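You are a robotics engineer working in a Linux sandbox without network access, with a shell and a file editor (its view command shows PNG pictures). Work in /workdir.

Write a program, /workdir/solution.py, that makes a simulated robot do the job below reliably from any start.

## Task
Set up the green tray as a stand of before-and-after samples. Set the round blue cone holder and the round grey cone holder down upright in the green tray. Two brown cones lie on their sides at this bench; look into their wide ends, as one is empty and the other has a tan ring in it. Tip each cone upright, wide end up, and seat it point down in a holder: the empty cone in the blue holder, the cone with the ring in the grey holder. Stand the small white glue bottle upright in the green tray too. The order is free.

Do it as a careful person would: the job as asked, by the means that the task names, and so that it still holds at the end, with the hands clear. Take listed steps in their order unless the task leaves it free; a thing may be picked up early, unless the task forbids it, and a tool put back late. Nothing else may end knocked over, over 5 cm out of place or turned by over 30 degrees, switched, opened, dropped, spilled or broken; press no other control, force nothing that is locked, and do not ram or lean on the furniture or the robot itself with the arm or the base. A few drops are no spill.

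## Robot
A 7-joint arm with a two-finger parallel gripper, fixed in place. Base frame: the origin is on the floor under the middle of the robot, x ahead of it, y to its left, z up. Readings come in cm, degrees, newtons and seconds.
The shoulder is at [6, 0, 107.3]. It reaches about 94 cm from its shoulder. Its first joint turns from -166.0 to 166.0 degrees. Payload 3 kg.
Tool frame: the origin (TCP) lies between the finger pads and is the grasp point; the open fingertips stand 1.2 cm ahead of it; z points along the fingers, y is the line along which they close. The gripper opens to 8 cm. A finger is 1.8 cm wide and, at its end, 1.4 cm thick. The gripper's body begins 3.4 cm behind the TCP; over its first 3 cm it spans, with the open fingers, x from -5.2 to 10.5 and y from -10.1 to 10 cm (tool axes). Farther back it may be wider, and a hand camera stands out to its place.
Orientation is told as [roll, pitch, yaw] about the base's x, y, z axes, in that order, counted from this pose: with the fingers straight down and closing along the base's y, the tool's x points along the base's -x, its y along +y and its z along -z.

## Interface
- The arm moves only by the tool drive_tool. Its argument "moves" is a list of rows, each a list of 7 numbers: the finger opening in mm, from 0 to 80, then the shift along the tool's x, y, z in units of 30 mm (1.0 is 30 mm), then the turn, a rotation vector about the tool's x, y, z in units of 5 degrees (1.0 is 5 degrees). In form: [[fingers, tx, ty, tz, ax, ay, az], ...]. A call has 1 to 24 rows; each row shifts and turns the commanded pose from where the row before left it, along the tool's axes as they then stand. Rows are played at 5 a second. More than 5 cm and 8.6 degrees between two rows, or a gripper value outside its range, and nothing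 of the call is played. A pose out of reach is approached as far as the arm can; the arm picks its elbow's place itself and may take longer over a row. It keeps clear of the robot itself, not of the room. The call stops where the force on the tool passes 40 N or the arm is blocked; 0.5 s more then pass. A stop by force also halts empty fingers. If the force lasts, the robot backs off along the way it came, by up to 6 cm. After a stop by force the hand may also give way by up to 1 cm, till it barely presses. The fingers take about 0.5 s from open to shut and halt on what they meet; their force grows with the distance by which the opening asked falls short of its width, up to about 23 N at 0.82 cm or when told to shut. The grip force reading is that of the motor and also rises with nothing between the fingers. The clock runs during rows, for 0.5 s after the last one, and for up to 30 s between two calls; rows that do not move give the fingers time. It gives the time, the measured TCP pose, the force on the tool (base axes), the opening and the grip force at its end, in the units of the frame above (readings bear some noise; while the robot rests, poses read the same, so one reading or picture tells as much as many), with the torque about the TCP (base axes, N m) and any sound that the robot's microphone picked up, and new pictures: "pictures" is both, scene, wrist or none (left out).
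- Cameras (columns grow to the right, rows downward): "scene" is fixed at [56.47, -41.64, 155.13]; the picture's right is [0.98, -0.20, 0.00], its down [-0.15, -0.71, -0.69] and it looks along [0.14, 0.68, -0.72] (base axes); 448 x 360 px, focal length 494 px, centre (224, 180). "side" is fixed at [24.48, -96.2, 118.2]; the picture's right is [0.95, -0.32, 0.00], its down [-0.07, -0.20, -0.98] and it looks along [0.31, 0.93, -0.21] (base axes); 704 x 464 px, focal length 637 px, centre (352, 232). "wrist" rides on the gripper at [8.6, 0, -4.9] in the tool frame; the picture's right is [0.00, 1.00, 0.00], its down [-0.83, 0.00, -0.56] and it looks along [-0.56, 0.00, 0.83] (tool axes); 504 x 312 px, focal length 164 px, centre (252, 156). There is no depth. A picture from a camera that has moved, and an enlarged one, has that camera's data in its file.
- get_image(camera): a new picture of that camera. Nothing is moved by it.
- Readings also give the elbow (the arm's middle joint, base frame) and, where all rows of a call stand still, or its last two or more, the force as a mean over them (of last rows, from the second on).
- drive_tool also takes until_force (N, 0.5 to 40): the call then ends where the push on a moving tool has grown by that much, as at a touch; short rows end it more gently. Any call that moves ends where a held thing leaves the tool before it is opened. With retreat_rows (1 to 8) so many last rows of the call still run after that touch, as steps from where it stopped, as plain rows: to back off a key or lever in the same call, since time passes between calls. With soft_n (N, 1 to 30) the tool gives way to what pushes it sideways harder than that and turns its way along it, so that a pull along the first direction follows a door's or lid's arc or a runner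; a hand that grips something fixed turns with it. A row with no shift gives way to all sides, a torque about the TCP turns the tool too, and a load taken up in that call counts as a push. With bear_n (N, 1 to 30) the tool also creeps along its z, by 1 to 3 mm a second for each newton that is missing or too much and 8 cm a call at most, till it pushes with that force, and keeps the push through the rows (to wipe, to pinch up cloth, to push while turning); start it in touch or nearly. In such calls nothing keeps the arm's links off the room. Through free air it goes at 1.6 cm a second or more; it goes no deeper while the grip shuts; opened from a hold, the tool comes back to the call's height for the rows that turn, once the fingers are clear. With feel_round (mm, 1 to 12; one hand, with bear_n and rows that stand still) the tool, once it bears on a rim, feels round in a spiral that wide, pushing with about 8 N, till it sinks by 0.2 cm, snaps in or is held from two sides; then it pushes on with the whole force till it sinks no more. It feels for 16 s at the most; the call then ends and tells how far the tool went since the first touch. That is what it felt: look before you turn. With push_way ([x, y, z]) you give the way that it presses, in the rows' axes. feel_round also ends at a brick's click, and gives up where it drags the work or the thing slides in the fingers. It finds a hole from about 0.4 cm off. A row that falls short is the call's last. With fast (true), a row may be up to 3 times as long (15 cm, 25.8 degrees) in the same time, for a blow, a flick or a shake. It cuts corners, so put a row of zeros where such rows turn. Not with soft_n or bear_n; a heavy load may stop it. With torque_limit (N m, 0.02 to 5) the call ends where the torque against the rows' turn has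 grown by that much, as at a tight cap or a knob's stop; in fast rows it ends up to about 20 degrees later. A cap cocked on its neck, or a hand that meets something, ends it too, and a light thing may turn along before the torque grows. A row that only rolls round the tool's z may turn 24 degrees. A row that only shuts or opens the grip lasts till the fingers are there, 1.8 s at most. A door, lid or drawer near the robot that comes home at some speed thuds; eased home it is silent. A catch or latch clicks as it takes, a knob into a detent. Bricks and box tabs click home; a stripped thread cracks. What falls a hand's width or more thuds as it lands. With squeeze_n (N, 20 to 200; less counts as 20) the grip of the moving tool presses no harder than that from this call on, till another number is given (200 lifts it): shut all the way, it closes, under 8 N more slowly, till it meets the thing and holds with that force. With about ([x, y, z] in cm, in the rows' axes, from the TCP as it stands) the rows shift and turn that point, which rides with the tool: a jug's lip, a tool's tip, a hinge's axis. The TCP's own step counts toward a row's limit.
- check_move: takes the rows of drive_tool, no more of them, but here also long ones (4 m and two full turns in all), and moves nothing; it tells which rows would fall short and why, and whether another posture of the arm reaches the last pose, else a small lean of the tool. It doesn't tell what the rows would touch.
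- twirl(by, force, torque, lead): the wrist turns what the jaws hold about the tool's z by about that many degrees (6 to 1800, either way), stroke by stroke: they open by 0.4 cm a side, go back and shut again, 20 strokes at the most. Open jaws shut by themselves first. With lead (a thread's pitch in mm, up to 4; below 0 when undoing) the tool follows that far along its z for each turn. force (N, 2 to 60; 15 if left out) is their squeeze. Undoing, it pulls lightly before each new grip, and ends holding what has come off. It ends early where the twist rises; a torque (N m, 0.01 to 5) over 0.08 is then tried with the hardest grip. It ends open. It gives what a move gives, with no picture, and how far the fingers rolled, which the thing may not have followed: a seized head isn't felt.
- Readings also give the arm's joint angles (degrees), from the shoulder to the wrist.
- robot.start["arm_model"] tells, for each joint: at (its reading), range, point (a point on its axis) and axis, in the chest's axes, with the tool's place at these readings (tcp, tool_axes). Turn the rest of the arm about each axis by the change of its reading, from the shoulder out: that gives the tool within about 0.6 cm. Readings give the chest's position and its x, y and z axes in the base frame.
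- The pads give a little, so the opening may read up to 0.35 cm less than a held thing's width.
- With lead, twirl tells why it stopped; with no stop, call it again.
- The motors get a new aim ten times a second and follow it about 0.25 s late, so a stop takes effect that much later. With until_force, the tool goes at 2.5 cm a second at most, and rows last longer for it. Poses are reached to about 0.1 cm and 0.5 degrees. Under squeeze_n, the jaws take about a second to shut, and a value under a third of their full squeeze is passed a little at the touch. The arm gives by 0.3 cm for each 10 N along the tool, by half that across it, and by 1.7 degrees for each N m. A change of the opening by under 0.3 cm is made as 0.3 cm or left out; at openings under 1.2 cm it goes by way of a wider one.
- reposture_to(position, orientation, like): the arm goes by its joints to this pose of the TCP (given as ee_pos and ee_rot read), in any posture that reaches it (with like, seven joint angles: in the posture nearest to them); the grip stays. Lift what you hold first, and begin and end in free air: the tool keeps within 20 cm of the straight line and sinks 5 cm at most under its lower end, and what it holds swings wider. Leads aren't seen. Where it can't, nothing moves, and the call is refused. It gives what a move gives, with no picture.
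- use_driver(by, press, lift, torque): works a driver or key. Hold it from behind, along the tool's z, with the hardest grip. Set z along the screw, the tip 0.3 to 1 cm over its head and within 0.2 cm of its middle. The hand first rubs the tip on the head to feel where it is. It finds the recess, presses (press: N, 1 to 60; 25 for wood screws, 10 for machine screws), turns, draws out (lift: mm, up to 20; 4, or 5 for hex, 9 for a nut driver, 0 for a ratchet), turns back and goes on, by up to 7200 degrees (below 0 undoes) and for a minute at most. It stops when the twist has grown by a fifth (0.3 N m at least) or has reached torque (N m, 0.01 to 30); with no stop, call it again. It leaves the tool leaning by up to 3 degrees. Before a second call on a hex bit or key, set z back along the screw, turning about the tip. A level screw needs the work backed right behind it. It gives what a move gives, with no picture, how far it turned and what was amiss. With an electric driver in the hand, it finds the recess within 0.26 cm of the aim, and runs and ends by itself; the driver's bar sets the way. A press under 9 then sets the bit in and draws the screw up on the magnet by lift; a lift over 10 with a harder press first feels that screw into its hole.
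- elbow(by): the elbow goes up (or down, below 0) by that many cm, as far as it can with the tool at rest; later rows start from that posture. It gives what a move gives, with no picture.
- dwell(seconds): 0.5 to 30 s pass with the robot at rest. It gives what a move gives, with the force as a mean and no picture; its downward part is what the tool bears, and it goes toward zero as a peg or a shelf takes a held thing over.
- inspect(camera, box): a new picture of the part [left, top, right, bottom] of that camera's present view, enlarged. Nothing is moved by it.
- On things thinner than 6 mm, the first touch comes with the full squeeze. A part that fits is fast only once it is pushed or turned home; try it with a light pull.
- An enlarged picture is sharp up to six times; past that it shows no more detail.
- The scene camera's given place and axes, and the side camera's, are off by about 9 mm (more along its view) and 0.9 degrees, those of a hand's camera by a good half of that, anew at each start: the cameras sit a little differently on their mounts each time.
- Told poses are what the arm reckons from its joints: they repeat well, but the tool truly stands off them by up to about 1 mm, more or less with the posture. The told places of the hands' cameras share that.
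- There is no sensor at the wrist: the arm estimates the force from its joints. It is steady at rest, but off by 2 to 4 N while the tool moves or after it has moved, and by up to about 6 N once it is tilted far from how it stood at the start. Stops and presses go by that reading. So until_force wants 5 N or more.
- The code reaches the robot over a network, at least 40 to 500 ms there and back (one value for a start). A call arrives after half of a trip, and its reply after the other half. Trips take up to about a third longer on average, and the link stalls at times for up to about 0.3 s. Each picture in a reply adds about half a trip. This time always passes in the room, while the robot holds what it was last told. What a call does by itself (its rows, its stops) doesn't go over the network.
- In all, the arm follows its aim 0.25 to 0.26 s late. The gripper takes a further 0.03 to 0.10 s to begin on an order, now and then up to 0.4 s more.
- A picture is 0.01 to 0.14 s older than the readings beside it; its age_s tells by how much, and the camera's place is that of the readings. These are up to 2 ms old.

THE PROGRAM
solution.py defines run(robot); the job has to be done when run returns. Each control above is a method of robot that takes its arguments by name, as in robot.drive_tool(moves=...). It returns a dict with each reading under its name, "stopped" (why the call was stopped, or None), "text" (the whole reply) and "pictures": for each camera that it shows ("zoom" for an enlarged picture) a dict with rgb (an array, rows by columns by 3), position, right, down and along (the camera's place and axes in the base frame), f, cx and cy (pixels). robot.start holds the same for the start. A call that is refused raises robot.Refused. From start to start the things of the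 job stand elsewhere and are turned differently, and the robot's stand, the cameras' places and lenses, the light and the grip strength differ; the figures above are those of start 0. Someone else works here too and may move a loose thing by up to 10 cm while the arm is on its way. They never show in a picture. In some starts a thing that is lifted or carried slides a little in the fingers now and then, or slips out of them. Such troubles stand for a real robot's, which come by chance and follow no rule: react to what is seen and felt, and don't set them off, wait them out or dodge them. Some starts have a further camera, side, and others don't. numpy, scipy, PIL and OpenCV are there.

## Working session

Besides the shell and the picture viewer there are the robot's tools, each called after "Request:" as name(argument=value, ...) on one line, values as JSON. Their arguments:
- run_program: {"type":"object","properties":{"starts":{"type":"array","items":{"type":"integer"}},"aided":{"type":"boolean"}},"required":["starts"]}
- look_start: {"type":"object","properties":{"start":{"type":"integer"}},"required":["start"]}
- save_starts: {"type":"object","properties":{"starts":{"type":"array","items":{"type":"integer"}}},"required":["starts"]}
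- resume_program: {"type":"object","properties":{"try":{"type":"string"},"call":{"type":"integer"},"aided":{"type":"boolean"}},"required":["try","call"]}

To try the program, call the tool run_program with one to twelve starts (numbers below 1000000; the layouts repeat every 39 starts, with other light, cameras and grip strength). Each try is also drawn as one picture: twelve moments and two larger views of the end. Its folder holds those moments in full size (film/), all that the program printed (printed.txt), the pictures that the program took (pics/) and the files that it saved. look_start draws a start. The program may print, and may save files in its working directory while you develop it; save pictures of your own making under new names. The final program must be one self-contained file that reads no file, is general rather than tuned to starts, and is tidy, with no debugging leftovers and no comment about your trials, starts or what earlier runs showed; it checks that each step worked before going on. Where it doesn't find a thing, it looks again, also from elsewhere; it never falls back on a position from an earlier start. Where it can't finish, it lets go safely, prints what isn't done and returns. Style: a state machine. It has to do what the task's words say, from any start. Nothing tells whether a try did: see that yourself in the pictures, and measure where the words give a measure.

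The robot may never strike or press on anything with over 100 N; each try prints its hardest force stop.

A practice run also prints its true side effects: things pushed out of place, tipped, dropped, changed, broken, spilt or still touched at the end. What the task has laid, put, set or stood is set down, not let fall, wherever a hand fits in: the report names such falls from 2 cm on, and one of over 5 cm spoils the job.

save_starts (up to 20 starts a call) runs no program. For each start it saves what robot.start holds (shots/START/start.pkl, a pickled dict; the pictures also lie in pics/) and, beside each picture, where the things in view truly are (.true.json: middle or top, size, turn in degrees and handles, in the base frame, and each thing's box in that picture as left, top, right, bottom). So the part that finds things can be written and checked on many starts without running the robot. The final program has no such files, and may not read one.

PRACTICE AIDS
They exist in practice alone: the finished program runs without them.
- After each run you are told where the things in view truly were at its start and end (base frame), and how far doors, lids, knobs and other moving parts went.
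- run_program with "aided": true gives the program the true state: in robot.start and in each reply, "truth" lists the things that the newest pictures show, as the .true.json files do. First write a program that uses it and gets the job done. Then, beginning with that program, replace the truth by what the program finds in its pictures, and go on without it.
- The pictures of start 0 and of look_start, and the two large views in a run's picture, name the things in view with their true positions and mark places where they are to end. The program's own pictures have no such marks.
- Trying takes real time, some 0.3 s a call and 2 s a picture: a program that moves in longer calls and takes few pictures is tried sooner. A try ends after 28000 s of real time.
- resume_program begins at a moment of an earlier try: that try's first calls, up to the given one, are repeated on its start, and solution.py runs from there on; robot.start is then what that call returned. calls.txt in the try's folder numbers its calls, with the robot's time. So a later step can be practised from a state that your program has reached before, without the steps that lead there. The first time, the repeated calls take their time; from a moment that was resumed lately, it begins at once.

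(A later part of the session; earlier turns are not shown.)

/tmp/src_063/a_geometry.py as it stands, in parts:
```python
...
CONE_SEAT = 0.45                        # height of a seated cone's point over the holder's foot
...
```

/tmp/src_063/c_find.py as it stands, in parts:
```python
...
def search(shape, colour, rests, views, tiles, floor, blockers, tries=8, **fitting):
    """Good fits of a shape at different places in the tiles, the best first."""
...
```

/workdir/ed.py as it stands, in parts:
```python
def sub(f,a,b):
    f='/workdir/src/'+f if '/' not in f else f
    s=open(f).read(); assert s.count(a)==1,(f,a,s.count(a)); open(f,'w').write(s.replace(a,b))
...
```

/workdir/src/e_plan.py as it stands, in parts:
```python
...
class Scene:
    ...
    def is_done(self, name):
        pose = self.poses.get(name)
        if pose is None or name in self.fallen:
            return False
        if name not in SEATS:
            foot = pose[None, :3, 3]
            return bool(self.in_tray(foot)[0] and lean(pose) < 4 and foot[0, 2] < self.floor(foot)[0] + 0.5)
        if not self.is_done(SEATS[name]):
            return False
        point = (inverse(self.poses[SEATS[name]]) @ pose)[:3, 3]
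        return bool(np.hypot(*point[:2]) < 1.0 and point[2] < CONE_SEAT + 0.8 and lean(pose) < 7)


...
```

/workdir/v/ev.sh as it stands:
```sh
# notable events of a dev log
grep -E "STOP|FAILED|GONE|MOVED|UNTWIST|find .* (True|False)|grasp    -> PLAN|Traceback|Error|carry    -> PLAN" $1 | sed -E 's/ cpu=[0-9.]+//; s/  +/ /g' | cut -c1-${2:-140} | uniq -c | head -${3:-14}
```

View /workdir/runs/064_start1083/film.png

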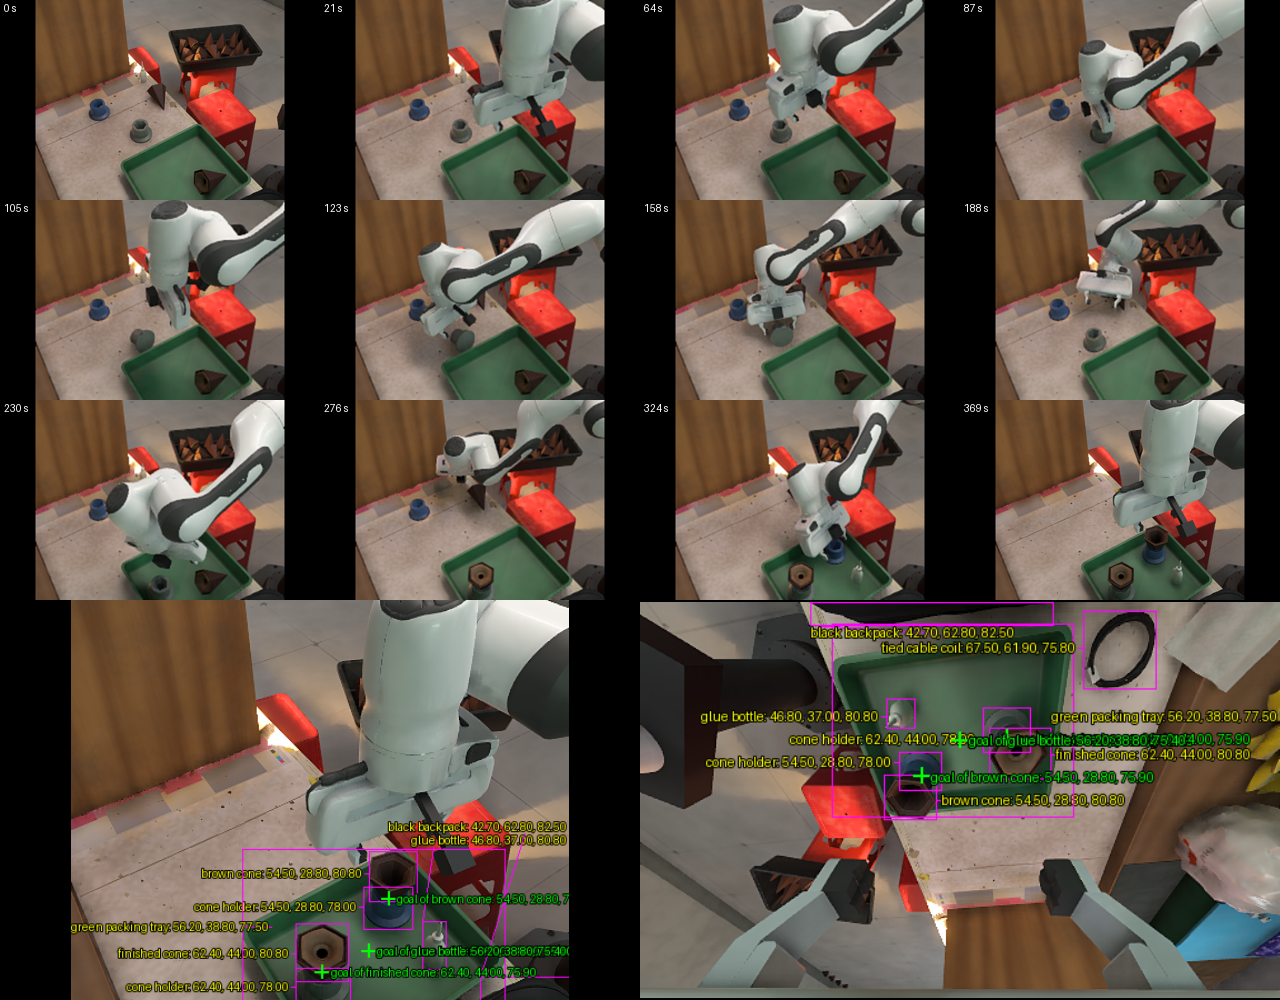

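```bash
cd /workdir; python - <<'EOF'
import glob,re,numpy as np
out=[]
for f in sorted(glob.glob('runs/0[4-6]*/dev.txt')):
    z=None; slid=False
    for l in open(f):
        if l.startswith('plan'):
            m=re.search(r'APPROACH.* cone final=1 \|.*\| r\S+ a\S+ z(\S+) tilt(\d+)',l); z=m and float(m[1]); tilt=m and m[2]; slid=False; t=[]
        elif 'slid' in l: slid=True
        elif z and 'touch z' in l: t.append(float(re.search(r'z=(\S+)',l)[1])-z)
        elif z and l.startswith('place') and t: out.append((round(t[-1],2),f[5:-8],tilt,slid,len(t)))
out.sort(); d=np.array([o[0] for o in out]); print(len(d),np.percentile(d,[1,10,50,90,97,99])); print(out[-12:]); print(out[:4])
EOF
```

```text
151 [-0.225 -0.12  -0.01   0.14   0.34   0.555]
[(0.2, '063_start1002', '32', True, 1), (0.23, '053_start396', '32', True, 1), (0.23, '063_start1111', '62', False, 1), (0.24, '040_start350', '48', True, 1), (0.25, '052_start395', '40', False, 1), (0.28, '048_start377', '32', True, 1), (0.31, '051_start109', '40', True, 1), (0.37, '063_start1111', '32', True, 1), (0.38, '044_start368', '48', True, 1), (0.4, '063_start1025', '32', False, 2), (0.71, '044_start368', '40', True, 2), (2.75, '052_start395', '48', True, 1)]
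[(-5.9, '063_start1111', '55', False, 1), (-0.26, '043_start348', '24', True, 1), (-0.19, '054_start400', '32', False, 1), (-0.18, '054_start400', '40', True, 1)]
```

```bash
cd /workdir; grep -v "^      [a-z]* [a-z]* \[" runs/063_start1111/dev.txt | sed -n '/blue holder final/,$p' | cut -c1-150 | sed -E 's/ cpu=[0-9.]+//; s/ M[0-9]+\/[0-9]+//' | tail -48; PYTHONPATH=. python - <<'EOF'
from ed import *
sub('e_plan.py','point[2] < CONE_SEAT + 0.8','point[2] < CONE_SEAT + 0.35')
EOF
bash mkr.sh 063_start1025 41 PLAN; tail -14 runs/063_start1025/calls.txt
```

```text
      travel FAILED r80.0 a62 z88.9 tilt24 to-33 from r72.9 a78 z91.2 tilt62 to59
approach -> PLAN     t=180 pic=25  op 7.99 q [ 98  46 -38  96 102  74  54]
plan     -> APPROACH t=180 pic=25 glue bottle final=1 | r88.3 a54 z79.6 tilt36 to-13 | r70.9 a84 z80.0 tilt36 to0
      travel FAILED r82.0 a55 z88.5 tilt36 to-14 from r72.9 a78 z91.2 tilt62 to59
approach -> PLAN     t=180 pic=25  op 7.99 q [ 98  46 -38  96 102  74  54]
plan     -> APPROACH t=180 pic=25 glue bottle final=1 | r88.3 a54 z79.6 tilt36 to-13 | r70.9 a84 z80.0 tilt36 to0
      travel FAILED r82.0 a55 z88.5 tilt36 to-14 from r72.9 a78 z91.2 tilt62 to59
approach -> PLAN     t=180 pic=25  op 7.99 q [ 98  46 -38  96 102  74  54]
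plan     -> APPROACH t=180 pic=25 blue holder final=1 | r83.7 a61 z78.9 tilt24 to-1 | r63.2 a84 z79.3 tilt24 to-150
      travel FAILED r79.3 a61 z88.9 tilt24 to-1 from r72.9 a78 z91.2 tilt62 to59
approach -> PLAN     t=180 pic=25  op 7.99 q [ 98  46 -38  96 102  74  54]
plan     -> APPROACH t=180 pic=25 blue holder final=1 | r83.8 a61 z78.7 tilt12 to-16 | r63.1 a84 z79.1 tilt12 to15
approach -> GRASP    t=193 pic=26  op 7.99 q [ 90  71 -56  57  55  63  -1]
grasp    -> CARRY    t=203 pic=27 op 5.70
      STOP stopped in row 6: the held thing left the tool; the commanded pose is now the measured one [0.5, 1.7, 0.9]
      travel FAILED r63.1 a84 z80.6 tilt12 to15 from r78.7 a61 z85.9 tilt12 to-14
carry    -> CARRY    t=205 pic=28  op 0.00 q [ 96  69 -56  71  58  56  -7]
carry    -> PLAN     t=210 pic=28  op 7.96 q [ 97  63 -58  71  54  60  -6]
plan     -> SEARCH   t=210 pic=28 blue holder final=1 | r83.7 a61 z78.7 tilt12 to-16 | r63.1 a84 z79.1 tilt12 to15
      find blue holder True 
search   -> PLAN     t=216 pic=30 [-0.52 -0.17 -0.56 -0.53 -0.64  0.32] 2668
plan     -> APPROACH t=216 pic=30 glue bottle final=1 | r88.6 a54 z82.5 tilt38 to-13 | r71.9 a80 z82.9 tilt38 to0
approach -> GRASP    t=230 pic=31  op 7.96 q [  77   51  -26   85   21   12 -173]
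grasp    -> CARRY    t=239 pic=32 op 1.43
carry    -> CARRY    t=246 pic=33  op 1.43 q [  80   42    1  111    5  -11 -185]
carry    -> PLACE    t=248 pic=34  op 1.43 q [  80   41    1  111    5  -10 -184]
      touch z=82.90 [-0.6, 2.2, 0.4]
place    -> PLAN     t=254 pic=35  op 8.01 q [  80   24    0  128    2  -11 -182]
plan     -> APPROACH t=254 pic=35 blue holder final=1 | r83.8 a60 z78.7 tilt12 to-13 | r63.1 a84 z79.1 tilt12 to0
approach -> GRASP    t=264 pic=36  op 8.01 q [ 90  70 -56  58  55  62  -5]
grasp    -> CARRY    t=273 pic=37 op 5.65
carry    -> CARRY    t=279 pic=38  op 5.65 q [131  49 -47 112  65  34 -41]
      slid 0.17 0.0
carry    -> PLACE    t=281 pic=39  op 5.65 q [131  49 -47 112  64  35 -41]
      touch z=79.16 [-0.8, 0.4, -2.5]
place    -> PLAN     t=286 pic=40  op 7.94 q [141  38 -59 119  54  38 -35]
plan     -> APPROACH t=286 pic=40 empty cone final=1 | r72.3 a53 z79.4 tilt45 to90 | r62.2 a84 z85.9 tilt32 to-12
approach -> GRASP    t=291 pic=41  op 7.94 q [ 61  64 -43  64  78  94   7]
grasp    -> CARRY    t=301 pic=42 op 6.97
carry    -> CARRY    t=306 pic=43  op 6.93 q [142  34 -52 124  72  11 -39]
      slid 0.72 4.2
carry    -> PLACE    t=309 pic=44  op 6.93 q [138  31 -49 124  76  13 -44]
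      touch z=86.27 [-0.7, 1.0, 3.7]
place    -> PLAN     t=316 pic=45  op 8.01 q [151  17 -59 137  64   6 -37]
plan     -> REVIEW   t=316 pic=45 
review   -> PLAN     t=323 pic=47 [-0.52 -0.17 -0.56 -0.53 -0.64  0.32] 2668
plan     -> LEAVE    t=323 pic=47 
leave    -> None     t=323 pic=47 
140 263.7 s drive_tool
141 263.9 s get_image
142 264.6 s check_move
143 267.1 s drive_tool
144 267.3 s get_image
145 267.6 s check_move
146 271.4 s drive_tool
147 271.6 s get_image
148 278.0 s check_move
149 281.9 s drive_tool
150 282.1 s get_image
151 282.3 s check_move
152 286.6 s drive_tool
153 286.8 s get_image
```

```bash
cd /workdir && ls && cat mk.sh mkr.sh && wc -l src/*.py solution.py
```

```text
data.py
dev.py
ed.py
exp
mk.sh
mkr.sh
pics
runs
shots
solution.py
src
start0
tools.py
v
cd /workdir
if [ "$1" = final ]; then cat src/[a-z]_*.py > solution.py; else cat src/[a-z]_*.py exp/devlog.py > solution.py; fi
python -m pyflakes solution.py 2>/dev/null | grep -v "redefinition of unused 'run'"; python -c "import ast;ast.parse(open('solution.py').read())"
cd /workdir
(cat src/[a-z]_*.py; echo; echo "RESUME=('$1',$2,'$3')"; cat exp/resume.py $4 exp/devlog.py) > solution.py
   273 src/a_geometry.py
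   288 src/b_vision.py
   136 src/c_find.py
   206 src/d_reach.py
   453 src/e_plan.py
    93 src/f_arm.py
   155 src/g_eyes.py
   356 src/h_job.py
  2069 solution.py
  4029 total
```

Request:
resume_program(try="063_start1025", call=147)

```text
start 1025: the program ran to its end; ended at 307 s after 26 calls; force stops 0; side effects: none; picture: runs/065_start1025/film.png
truly, at the start (base frame, cm): cone holder middle [33.1, 72.8, 77.6], turned 132.0 degrees; green packing tray top [13.0, 66.0, 75.4], turned 0.0 degrees; cone holder middle [32.1, 59.8, 77.6], turned -1.0 degrees; brown cone middle [45.2, 54.6, 76.8], turned 75.0 degrees; blue cone holder top [33.1, 72.8, 75.5], turned 132.0 degrees; finished cone middle [7.6, 58.7, 77.2], turned 175.0 degrees; grey cone holder top [32.1, 59.8, 75.5], turned -1.0 degrees; glue bottle middle [56.3, 74.7, 80.4], turned -147.0 degrees
truly, at the end (base frame, cm): cone holder middle [12.7, 57.6, 78.0], turned -154.0 degrees; green packing tray top [13.0, 66.0, 75.4], turned 0.0 degrees; cone holder middle [7.5, 74.1, 78.0], turned 24.0 degrees; brown cone middle [12.7, 57.6, 81.4], turned 163.0 degrees; blue cone holder top [12.7, 57.6, 75.9], turned -154.0 degrees; finished cone middle [7.5, 74.1, 80.8], turned -156.0 degrees; grey cone holder top [7.5, 74.1, 75.9], turned 24.0 degrees; glue bottle middle [12.9, 66.1, 80.8], turned -104.0 degrees; green packing tray middle [13.0, 66.0, 77.5], turned 0.0 degrees; black backpack middle [-14.2, 74.6, 82.5], turned 0.0 degrees; tied cable coil middle [4.0, 91.5, 75.8], turned -60.0 degrees; orange box middle [10.0, 105.7, 117.0], turned 6.0 degrees; marker pen middle [-2.5, 104.2, 115.4], turned -4.0 degrees; blue label box middle [19.5, 106.5,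 115.9], turned 6.0 degrees; marker pen middle [32.5, 103.8, 115.4], turned 3.0 degrees
The stand of samples is set up.
```

```bash
cd /workdir && cat src/h_job.py
```

```text
# ---------------------------------------------------------------- the state machine

State = Enum("State", "SURVEY IDENTIFY PLAN APPROACH GRASP CARRY TOW PLACE SEARCH REVIEW LEAVE")
LOOKING_HEIGHT = BENCH_Z + 32.0
LAST_LOOK = 5.0                         # how far before a grip the hand stops to look again
UNTOLD_CONES = ("first cone", "second cone")
MOST_STEPS = 180


def station(radius, bearing, spin=0.0, back=0.0):
    """A tool pose high over the bench. With no spin the camera looks away from the robot."""
    return from_polar(radius, bearing, LOOKING_HEIGHT) @ turn("z", bearing + spin) @ shift(x=-back) @ FINGERS_DOWN


class Job:
    """Each state is a method that does one step and returns the next state."""

    def __init__(self, robot):
        self.robot, self.arm, self.scene = robot, Arm(robot), Scene()
        self.eyes = Eyes(robot, self.arm, self.scene)
        self.move = None                # the move under way
        self.holding = False
        self.adjustments = 0            # made to the move under way
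        self.lost = {}                  # things to look for, and the points at which to look first
        self.reviewed = False
        self.stations, self.surveyed = [], []

    def run(self):
        state = State.SURVEY
        for _ in range(MOST_STEPS):
            try:
                state = getattr(self, state.name.lower())()
            except self.robot.Refused as refusal:
                print(f"The robot refused a call: {refusal}")
                state = State.CARRY if self.holding else State.PLAN if self.scene.poses else State.LEAVE
            if state is State.LEAVE:
                break
        self.leave()

    # ---- looking

    def go(self, goal):
        """Travel with an empty hand. A twisted arm is first set right in the free air over the tray."""
        arm, points = self.arm, self.scene.points()
        if not arm.is_twisted() and arm.travel(goal, points):
            return True
        if not arm.is_twisted() or "green tray" not in self.scene.poses:
            return False
        over_tray = self.tray_stations([0.0])[0]
        arm.travel(over_tray, points)
        arm.untwist(over_tray)
        return arm.travel(goal, points)

    def look_from(self, poses, enlarged=False):
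        """Pictures from each of the poses that the arm can get to."""
        views = []
        for pose in poses:
            if self.go(pose):
                views += self.eyes.look(enlarged)
        return views

    def look_at(self, point, direction):
        for pose in viewpoints(point, direction, self.eyes.mount, self.scene.points())[:4]:
            views = self.look_from([pose])
            if views:
                return views
        return []

    def tray_stations(self, spins):
        return [station(*polar(self.scene.middle("green tray")), spin, 3.5) for spin in spins]

    def find_tray(self):
        """Place the tray roughly, then look at it from three sides. Returns those pictures."""
        overview = View(self.robot.start["pictures"]["scene"])
        overview.take_off(overview.rough_cast())
        sweep_round = (self.look_from([station(52.0, bearing)]) for bearing in (0, 45, 90, -45, -90))
        for views in itertools.chain([[overview]], sweep_round):
            looks, tray = [], rough_tray(views) if views else None
            for spin in (90.0, 0.0, -90.0):
                if tray is not None:
                    self.scene.poses["green tray"] = tray
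                    looks += self.look_from(self.tray_stations([spin]))
                    tray = rough_tray(looks) if looks else None
            if tray is not None:
                self.scene.poses["green tray"] = tray
                return looks
        self.scene.poses.pop("green tray", None)
        return []

    def survey(self):
        """Find the tray, the camera's true place on the hand, the loose things and the furniture."""
        scene, eyes = self.scene, self.eyes
        views = self.find_tray()
        if not views:
            return State.LEAVE
        eyes.calibrate_on_tray(views)
        bearing = polar(scene.middle("green tray"))[1]

        beside = {side: from_polar(*grid(np.arange(60.0, 90.0, 2.0), bearing + side * np.arange(15.0, 32.0)),
                                   BENCH_Z)[:, :3, 3] for side in (-1, 1)}
        side = max(beside, key=lambda side: mean_likeness(views, WHITE, beside[side])[0].mean())
        eyes.balance(views, beside[side])
        self.stations = [station(62.0, bearing + side * offset) for offset in (19.0, 38.0, 55.0, -19.0, -38.0)]
        views += self.look_from(self.stations[:2], enlarged=True)
        missing = ["blue holder", *UNTOLD_CONES, "grey holder", "glue bottle"]
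        for _ in range(2):
            missing = [name for name in missing if not eyes.find(name, views, WHOLE_BENCH, doubt=0.12)]
            eyes.calibrate(views, (0.5, 0.3, 0.2))
        scene.furniture = find_furniture(views, scene.things())
        for name in missing:
            self.look_for(name, eyes.hunches[name][:3])
        scene.bench = np.vstack([apply(pose, shape.corners[shape.corners[:, 2] == 0])[:, :2]
                                 for shape, pose in scene.things()])
        self.surveyed = views
        return State.IDENTIFY

    def identify(self):
        """Look into the cones' wide ends to tell the one with the ring from the empty one."""
        scene, evidence, moved = self.scene, {}, False
        for name in [name for name in UNTOLD_CONES if name in scene.poses]:
            for aside in (0.0, 40.0, -40.0):
                pose = scene.poses[name]
                mouth = apply(pose, CONE_LENGTH * UP[None])[0]
                views = self.look_at(mouth, turn("z", aside)[:3, :3] @ pose[:3, 2] + 0.5 * UP)
                sight = self.eyes.track(name, views, closely=True) if views else Sight.HIDDEN
                self.surveyed += views
                moved |= sight in (Sight.MOVED, Sight.GONE)
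                if sight is Sight.GONE and not self.look_for(name, [scene.middle(name)]):
                    break
                lightness = self.eyes.ring_evidence(name, views) if sight in (Sight.SAME, Sight.MOVED) else None
                if lightness is not None:
                    evidence[name] = lightness
                    break
        if not moved:
            self.eyes.calibrate(self.surveyed, (0.3, 0.2))
        self.surveyed = []
        darker_first = sorted(UNTOLD_CONES, key=lambda name: evidence.get(name, 0.0))
        for name, kind in zip(darker_first, ("empty cone", "ring cone")):
            if evidence and name in scene.poses:
                scene.poses[kind] = scene.poses.pop(name)
        return State.PLAN

    def look_for(self, name, points):
        """Look round each of some points from several sides, and then over the whole bench."""
        scene, eyes, handled = self.scene, self.eyes, bool(self.scene.tries)
        if name == "green tray":
            views = self.look_from(self.tray_stations((0.0, -90.0)))
            tray = rough_tray(views) if views else None
            if tray is not None:
                scene.poses[name] = refine(TRAY, tray, views, scene.things(name), spans=(2.0, 1.0, 0.3)).pose
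            return tray is not None
        scene.poses.pop(name, None)
        for point in points:
            (radius, bearing), views = polar(point), []
            for spins in ((0.0, -80.0), (80.0, 160.0)):
                poses = [shift(z=-7.0) @ station(min(radius, 74.0), bearing, spin, 6.0) for spin in spins]
                views += self.look_from(poses)
                if views and eyes.find(name, views, tiles_round(point, 20.0), disturbed=handled):
                    return True
        views = self.look_from(self.tray_stations([0.0]))
        for stations in (self.stations[:2], self.stations[2:]):
            views += self.look_from(stations, enlarged=True)
            if views and eyes.find(name, views, WHOLE_BENCH, doubt=0.05, disturbed=handled):
                return True
        return False

    def check_scene(self, views, closely):
        """Compare the pictures with the scene. Notes what is lost, and tells whether anything changed."""
        changed = False
        for name in sorted(self.scene.poses, key=lambda name: (name not in closely, name not in SEATS)):
            if not (self.holding and name == self.move.name or self.scene.is_covered(name)):
                sight = self.eyes.track(name, views, name in closely)
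                changed |= sight in (Sight.MOVED, Sight.GONE)
                if sight is Sight.GONE:
                    self.lost[name] = [self.scene.middle(name)]
        return changed

    def search(self):
        """Look for one of the lost things. None of them is trusted to be where it was."""
        for name in set(self.lost) - {"green tray"}:
            self.scene.poses.pop(name, None)
        name = next(iter(self.lost))
        if not self.look_for(name, self.lost.pop(name)):
            print(f"The {name} is not to be found.")
        return State.PLAN

    # ---- moving things

    def plan(self):
        if self.lost:
            return State.SEARCH
        self.move = Planner(self.scene).next_move()
        if self.move is None:
            return State.LEAVE if self.reviewed else State.REVIEW
        self.scene.tries[self.move.name] += 1
        self.reviewed, self.adjustments = False, 0
        return State.APPROACH

    def approach(self):
        """Hover in front of the thing and make sure of its place."""
        pick = self.move.origin @ self.move.grip
        if not self.go(pick @ shift(z=-HOVER)):
            self.scene.failures.append(pick)
            return State.PLAN
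        return State.GRASP if self.aim() else State.PLAN

    def aim(self):
        """Look at the thing that is to be gripped and correct the move. Tells whether it still holds."""
        move, before = self.move, self.scene.poses[self.move.name]
        if self.check_scene(self.eyes.look(), closely=[move.name]):
            return False
        after = self.scene.poses[move.name]
        upright = SHAPES[move.name] is not CONE and lean(after) < 10
        change = shift(*(after - before)[:3, 3]) if upright else after @ inverse(before)
        self.move = replace(move, origin=change @ move.origin)
        return True

    def grasp(self):
        """Come in along the fingers, look once more, and grip."""
        arm = self.arm
        pick = self.move.origin @ self.move.grip
        blocked = arm.move_to(pick @ shift(z=-LAST_LOOK), 2.0)
        if not blocked and not self.aim():
            arm.move_to(pick @ shift(z=-HOVER), 2.0)
            return State.PLAN
        pick = self.move.origin @ self.move.grip
        blocked = blocked or arm.move_to(pick @ shift(z=-LAST_LOOK + 0.5)) or arm.move_to(pick, until_force=14.0)
        if not blocked and arm.is_at(pick, 0.35, 3.0):
            arm.set_fingers(0.0)
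            self.holding = self.has_hold()
            if self.holding:
                arm.move_to(shift(z=LIFT) @ pick, 0.5)
                return State.CARRY
        self.scene.failures.append(pick)
        return self.let_go()

    def has_hold(self):
        """Whether the opening fits the grip. If not, the thing may still hang by a narrower part."""
        least, most = self.move.widths
        return least < self.arm.opening < most

    def carry(self):
        """Check the thing in the fingers and the place for it, and bring it over that place."""
        arm, scene, name = self.arm, self.scene, self.move.name
        if not self.has_hold():
            return self.dropped() if arm.is_empty() else State.PLACE
        views = self.eyes.look()
        self.move = self.move.slid_to(self.eyes.grip_now(name, self.move.grip, views))
        scene.poses[name] = arm.pose @ inverse(self.move.grip)
        near_goal = arm.is_at(self.move.over_goal, 5.0, 40.0)
        self.check_scene(views, closely=[SEATS.get(name)] if near_goal else [])
        self.adjustments += 1
        if self.adjustments > 8:
            return State.PLACE
        needs_target = self.move.final or self.move.pull is not None
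        if needs_target and (SEATS.get(name) in self.lost or "green tray" in self.lost):
            self.move = self.move.back(scene)
        for move in set_downs(scene, self.move):
            self.move = move
            if arm.is_at(move.over_goal, 1.2, 6.0):
                arm.move_to(move.over_goal, 0.5)
                return State.PLACE if move.pull is None else State.TOW
            before = arm.pose
            arrived = arm.travel(move.over_goal, scene.points(name), SHAPES[name], inverse(move.grip))
            if arrived or not self.has_hold():
                return State.CARRY
            scene.failures.append(move.goal @ move.grip)
            if not arm.is_at(before):
                return State.CARRY
        return State.PLACE

    def tow(self):
        """Dip the cone's point into its holder, draw that nearer, and take the cone back."""
        arm, move, holder = self.arm, self.move, SEATS[self.move.name]
        hooked = move.goal @ move.grip
        if not arm.move_to(hooked, 1.0, until_force=8.0):
            arm.move_to(move.pull @ hooked, 0.5, until_force=14.0)
        self.scene.poses[holder] = shift(*(arm.pose - hooked)[:2, 3]) @ self.scene.poses[holder]
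        self.lost[holder] = [self.scene.middle(holder)]
        arm.move_to(shift(z=HOOK_DEPTH + 3.0) @ arm.pose, 0.5)
        self.move, self.adjustments = move.back(self.scene), 0
        return State.CARRY

    def place(self):
        """Lower the thing till it bears on what is under it, and let go."""
        arm, shape = self.arm, SHAPES[self.move.name]
        held = inverse(self.move.grip)
        rest_z = self.move.goal[2, 3]
        if not arm.is_at(self.move.over_goal, 1.5, 8.0):
            rest_z = (arm.pose @ held)[2, 3] - shape.lowest(arm.pose @ held) + BENCH_Z
        for force in (6.0, 9.0):
            height = (arm.pose @ held)[2, 3] - rest_z
            arm.move_to(shift(z=-height - 2.2) @ arm.pose, 1.0, until_force=force)
            if not self.has_hold() and arm.is_empty():
                return self.dropped()
            if (arm.pose @ held)[2, 3] - rest_z < 0.4:
                break
        pose, goal, name = arm.pose @ held, self.move.goal, self.move.name
        if difference(pose, self.move.origin)[0] < 2.0:
            self.scene.failures.append(arm.pose)
        seated = name in SEATS and self.move.final and difference(pose, goal)[0] < 2.0
        self.scene.fallen.discard(name)
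        self.scene.poses[name] = goal if seated else self.scene.at_rest(name, pose)
        return self.let_go()

    def let_go(self):
        """Open the fingers, back off and see where the thing is."""
        self.arm.set_fingers(FULL_OPENING)
        self.holding = False
        self.arm.move_to(self.arm.pose @ shift(z=-HOVER), 2.0)
        self.check_scene(self.eyes.look(), closely=[self.move.name])
        return State.PLAN

    def dropped(self):
        """The thing has left the fingers: rise clear of it and look for it."""
        arm, name = self.arm, self.move.name
        print(f"The {name} slipped out of the fingers.")
        self.lost[name] = [arm.pose[:3, 3]]
        self.scene.fallen.add(name)
        self.holding = False
        arm.move_to(shift(z=max(BENCH_Z + 18.0 - arm.pose[2, 3], 2.0)) @ arm.pose)
        arm.set_fingers(FULL_OPENING)
        self.scene.poses.pop(name)
        return State.PLAN

    # ---- ending

    def review(self):
        """Look over the tray from two sides to see that all stands as it should. Whatever
        doesn't is searched for once more, in case it was taken for something else."""
        scene = self.scene
        self.reviewed = True
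        scene.fallen.clear()
        views = self.look_from(self.tray_stations((0.0, -90.0)))
        if views:
            self.check_scene(views, closely=list(scene.poses))
        for name in JOBS:
            if name not in scene.poses:
                self.lost[name] = [scene.middle("green tray")]
            elif not scene.is_done(name) and (name not in SEATS or scene.is_done(SEATS[name])):
                self.lost.setdefault(name, [])
        return State.PLAN

    def leave(self):
        if self.holding:
            self.place()
        if self.arm.pose[2, 3] < BENCH_Z + 20.0:
            self.arm.move_to(shift(z=BENCH_Z + 22.0 - self.arm.pose[2, 3]) @ self.arm.pose)
        undone = [name for name in JOBS if "green tray" not in self.scene.poses or not self.scene.is_done(name)]
        print("Not in place: " + ", ".join(undone) if undone else "The stand of samples is set up.")


def run(robot):
    Job(robot).run()
```

```bash
cd /workdir && cat v/show.sh; ls runs/065_start1025; bash v/show.sh runs/065_start1025/dev.txt 200 | head -80
```

```text
# compact view of a dev log
grep -v -E "^(grasp    -> CARRY|approach -> GRASP|carry    -> CARRY|      touch|      find|      ring |      check)" $1 | sed -E 's/ q \[.*//; s/ cpu=[0-9.]+//; s/  +/ /g; s/ t=[0-9]+//; s/ op [0-9.]+$//' | cut -c1-${2:-130} | awk '/^(identify|review|search)/{i=1;print $1,$2,$3,$4;next} /^(plan|survey)/{i=0} !(i&&/^ (green|grey|blue|glue|ring|empty) [a-z]+ \[/)'
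calls.txt
data.pkl
dev.txt
film
film.png
pics
printed.txt
solution.py
[('RLIMIT_AS', (-1, -1)), ('RLIMIT_CPU', (-1, -1)), ('RLIMIT_DATA', (-1, -1)), ('RLIMIT_RSS', (-1, -1))]
survey -> PLAN pic=0 M120/139 [-0.34 -0.69 -0.77 -0.07 -0.22 -0.2 ] 2880
 green tray [12.91 66.02 77.5 ] 
 blue holder [12.91 57.51 78. ] 
 grey holder [ 7.53 74.1 78. ] 
 glue bottle [12.9 66.17 80.8 ] 
 empty cone [13.11 57.5 81.26] 
plan -> APPROACH pic=0 M133/148 empty cone final=1 | r58.9 a82 z86.4 tilt23 to144 | r58.8 a82 z85.9 tilt24 to140
 track blue holder HIDDEN 
carry -> PLACE pic=4 M142/148
place -> PLAN pic=5 M142/148
plan -> REVIEW pic=5 M142/148 
review -> PLAN pic=7
plan -> LEAVE pic=7 M143/148 
leave -> None pic=7 M143/148 
```

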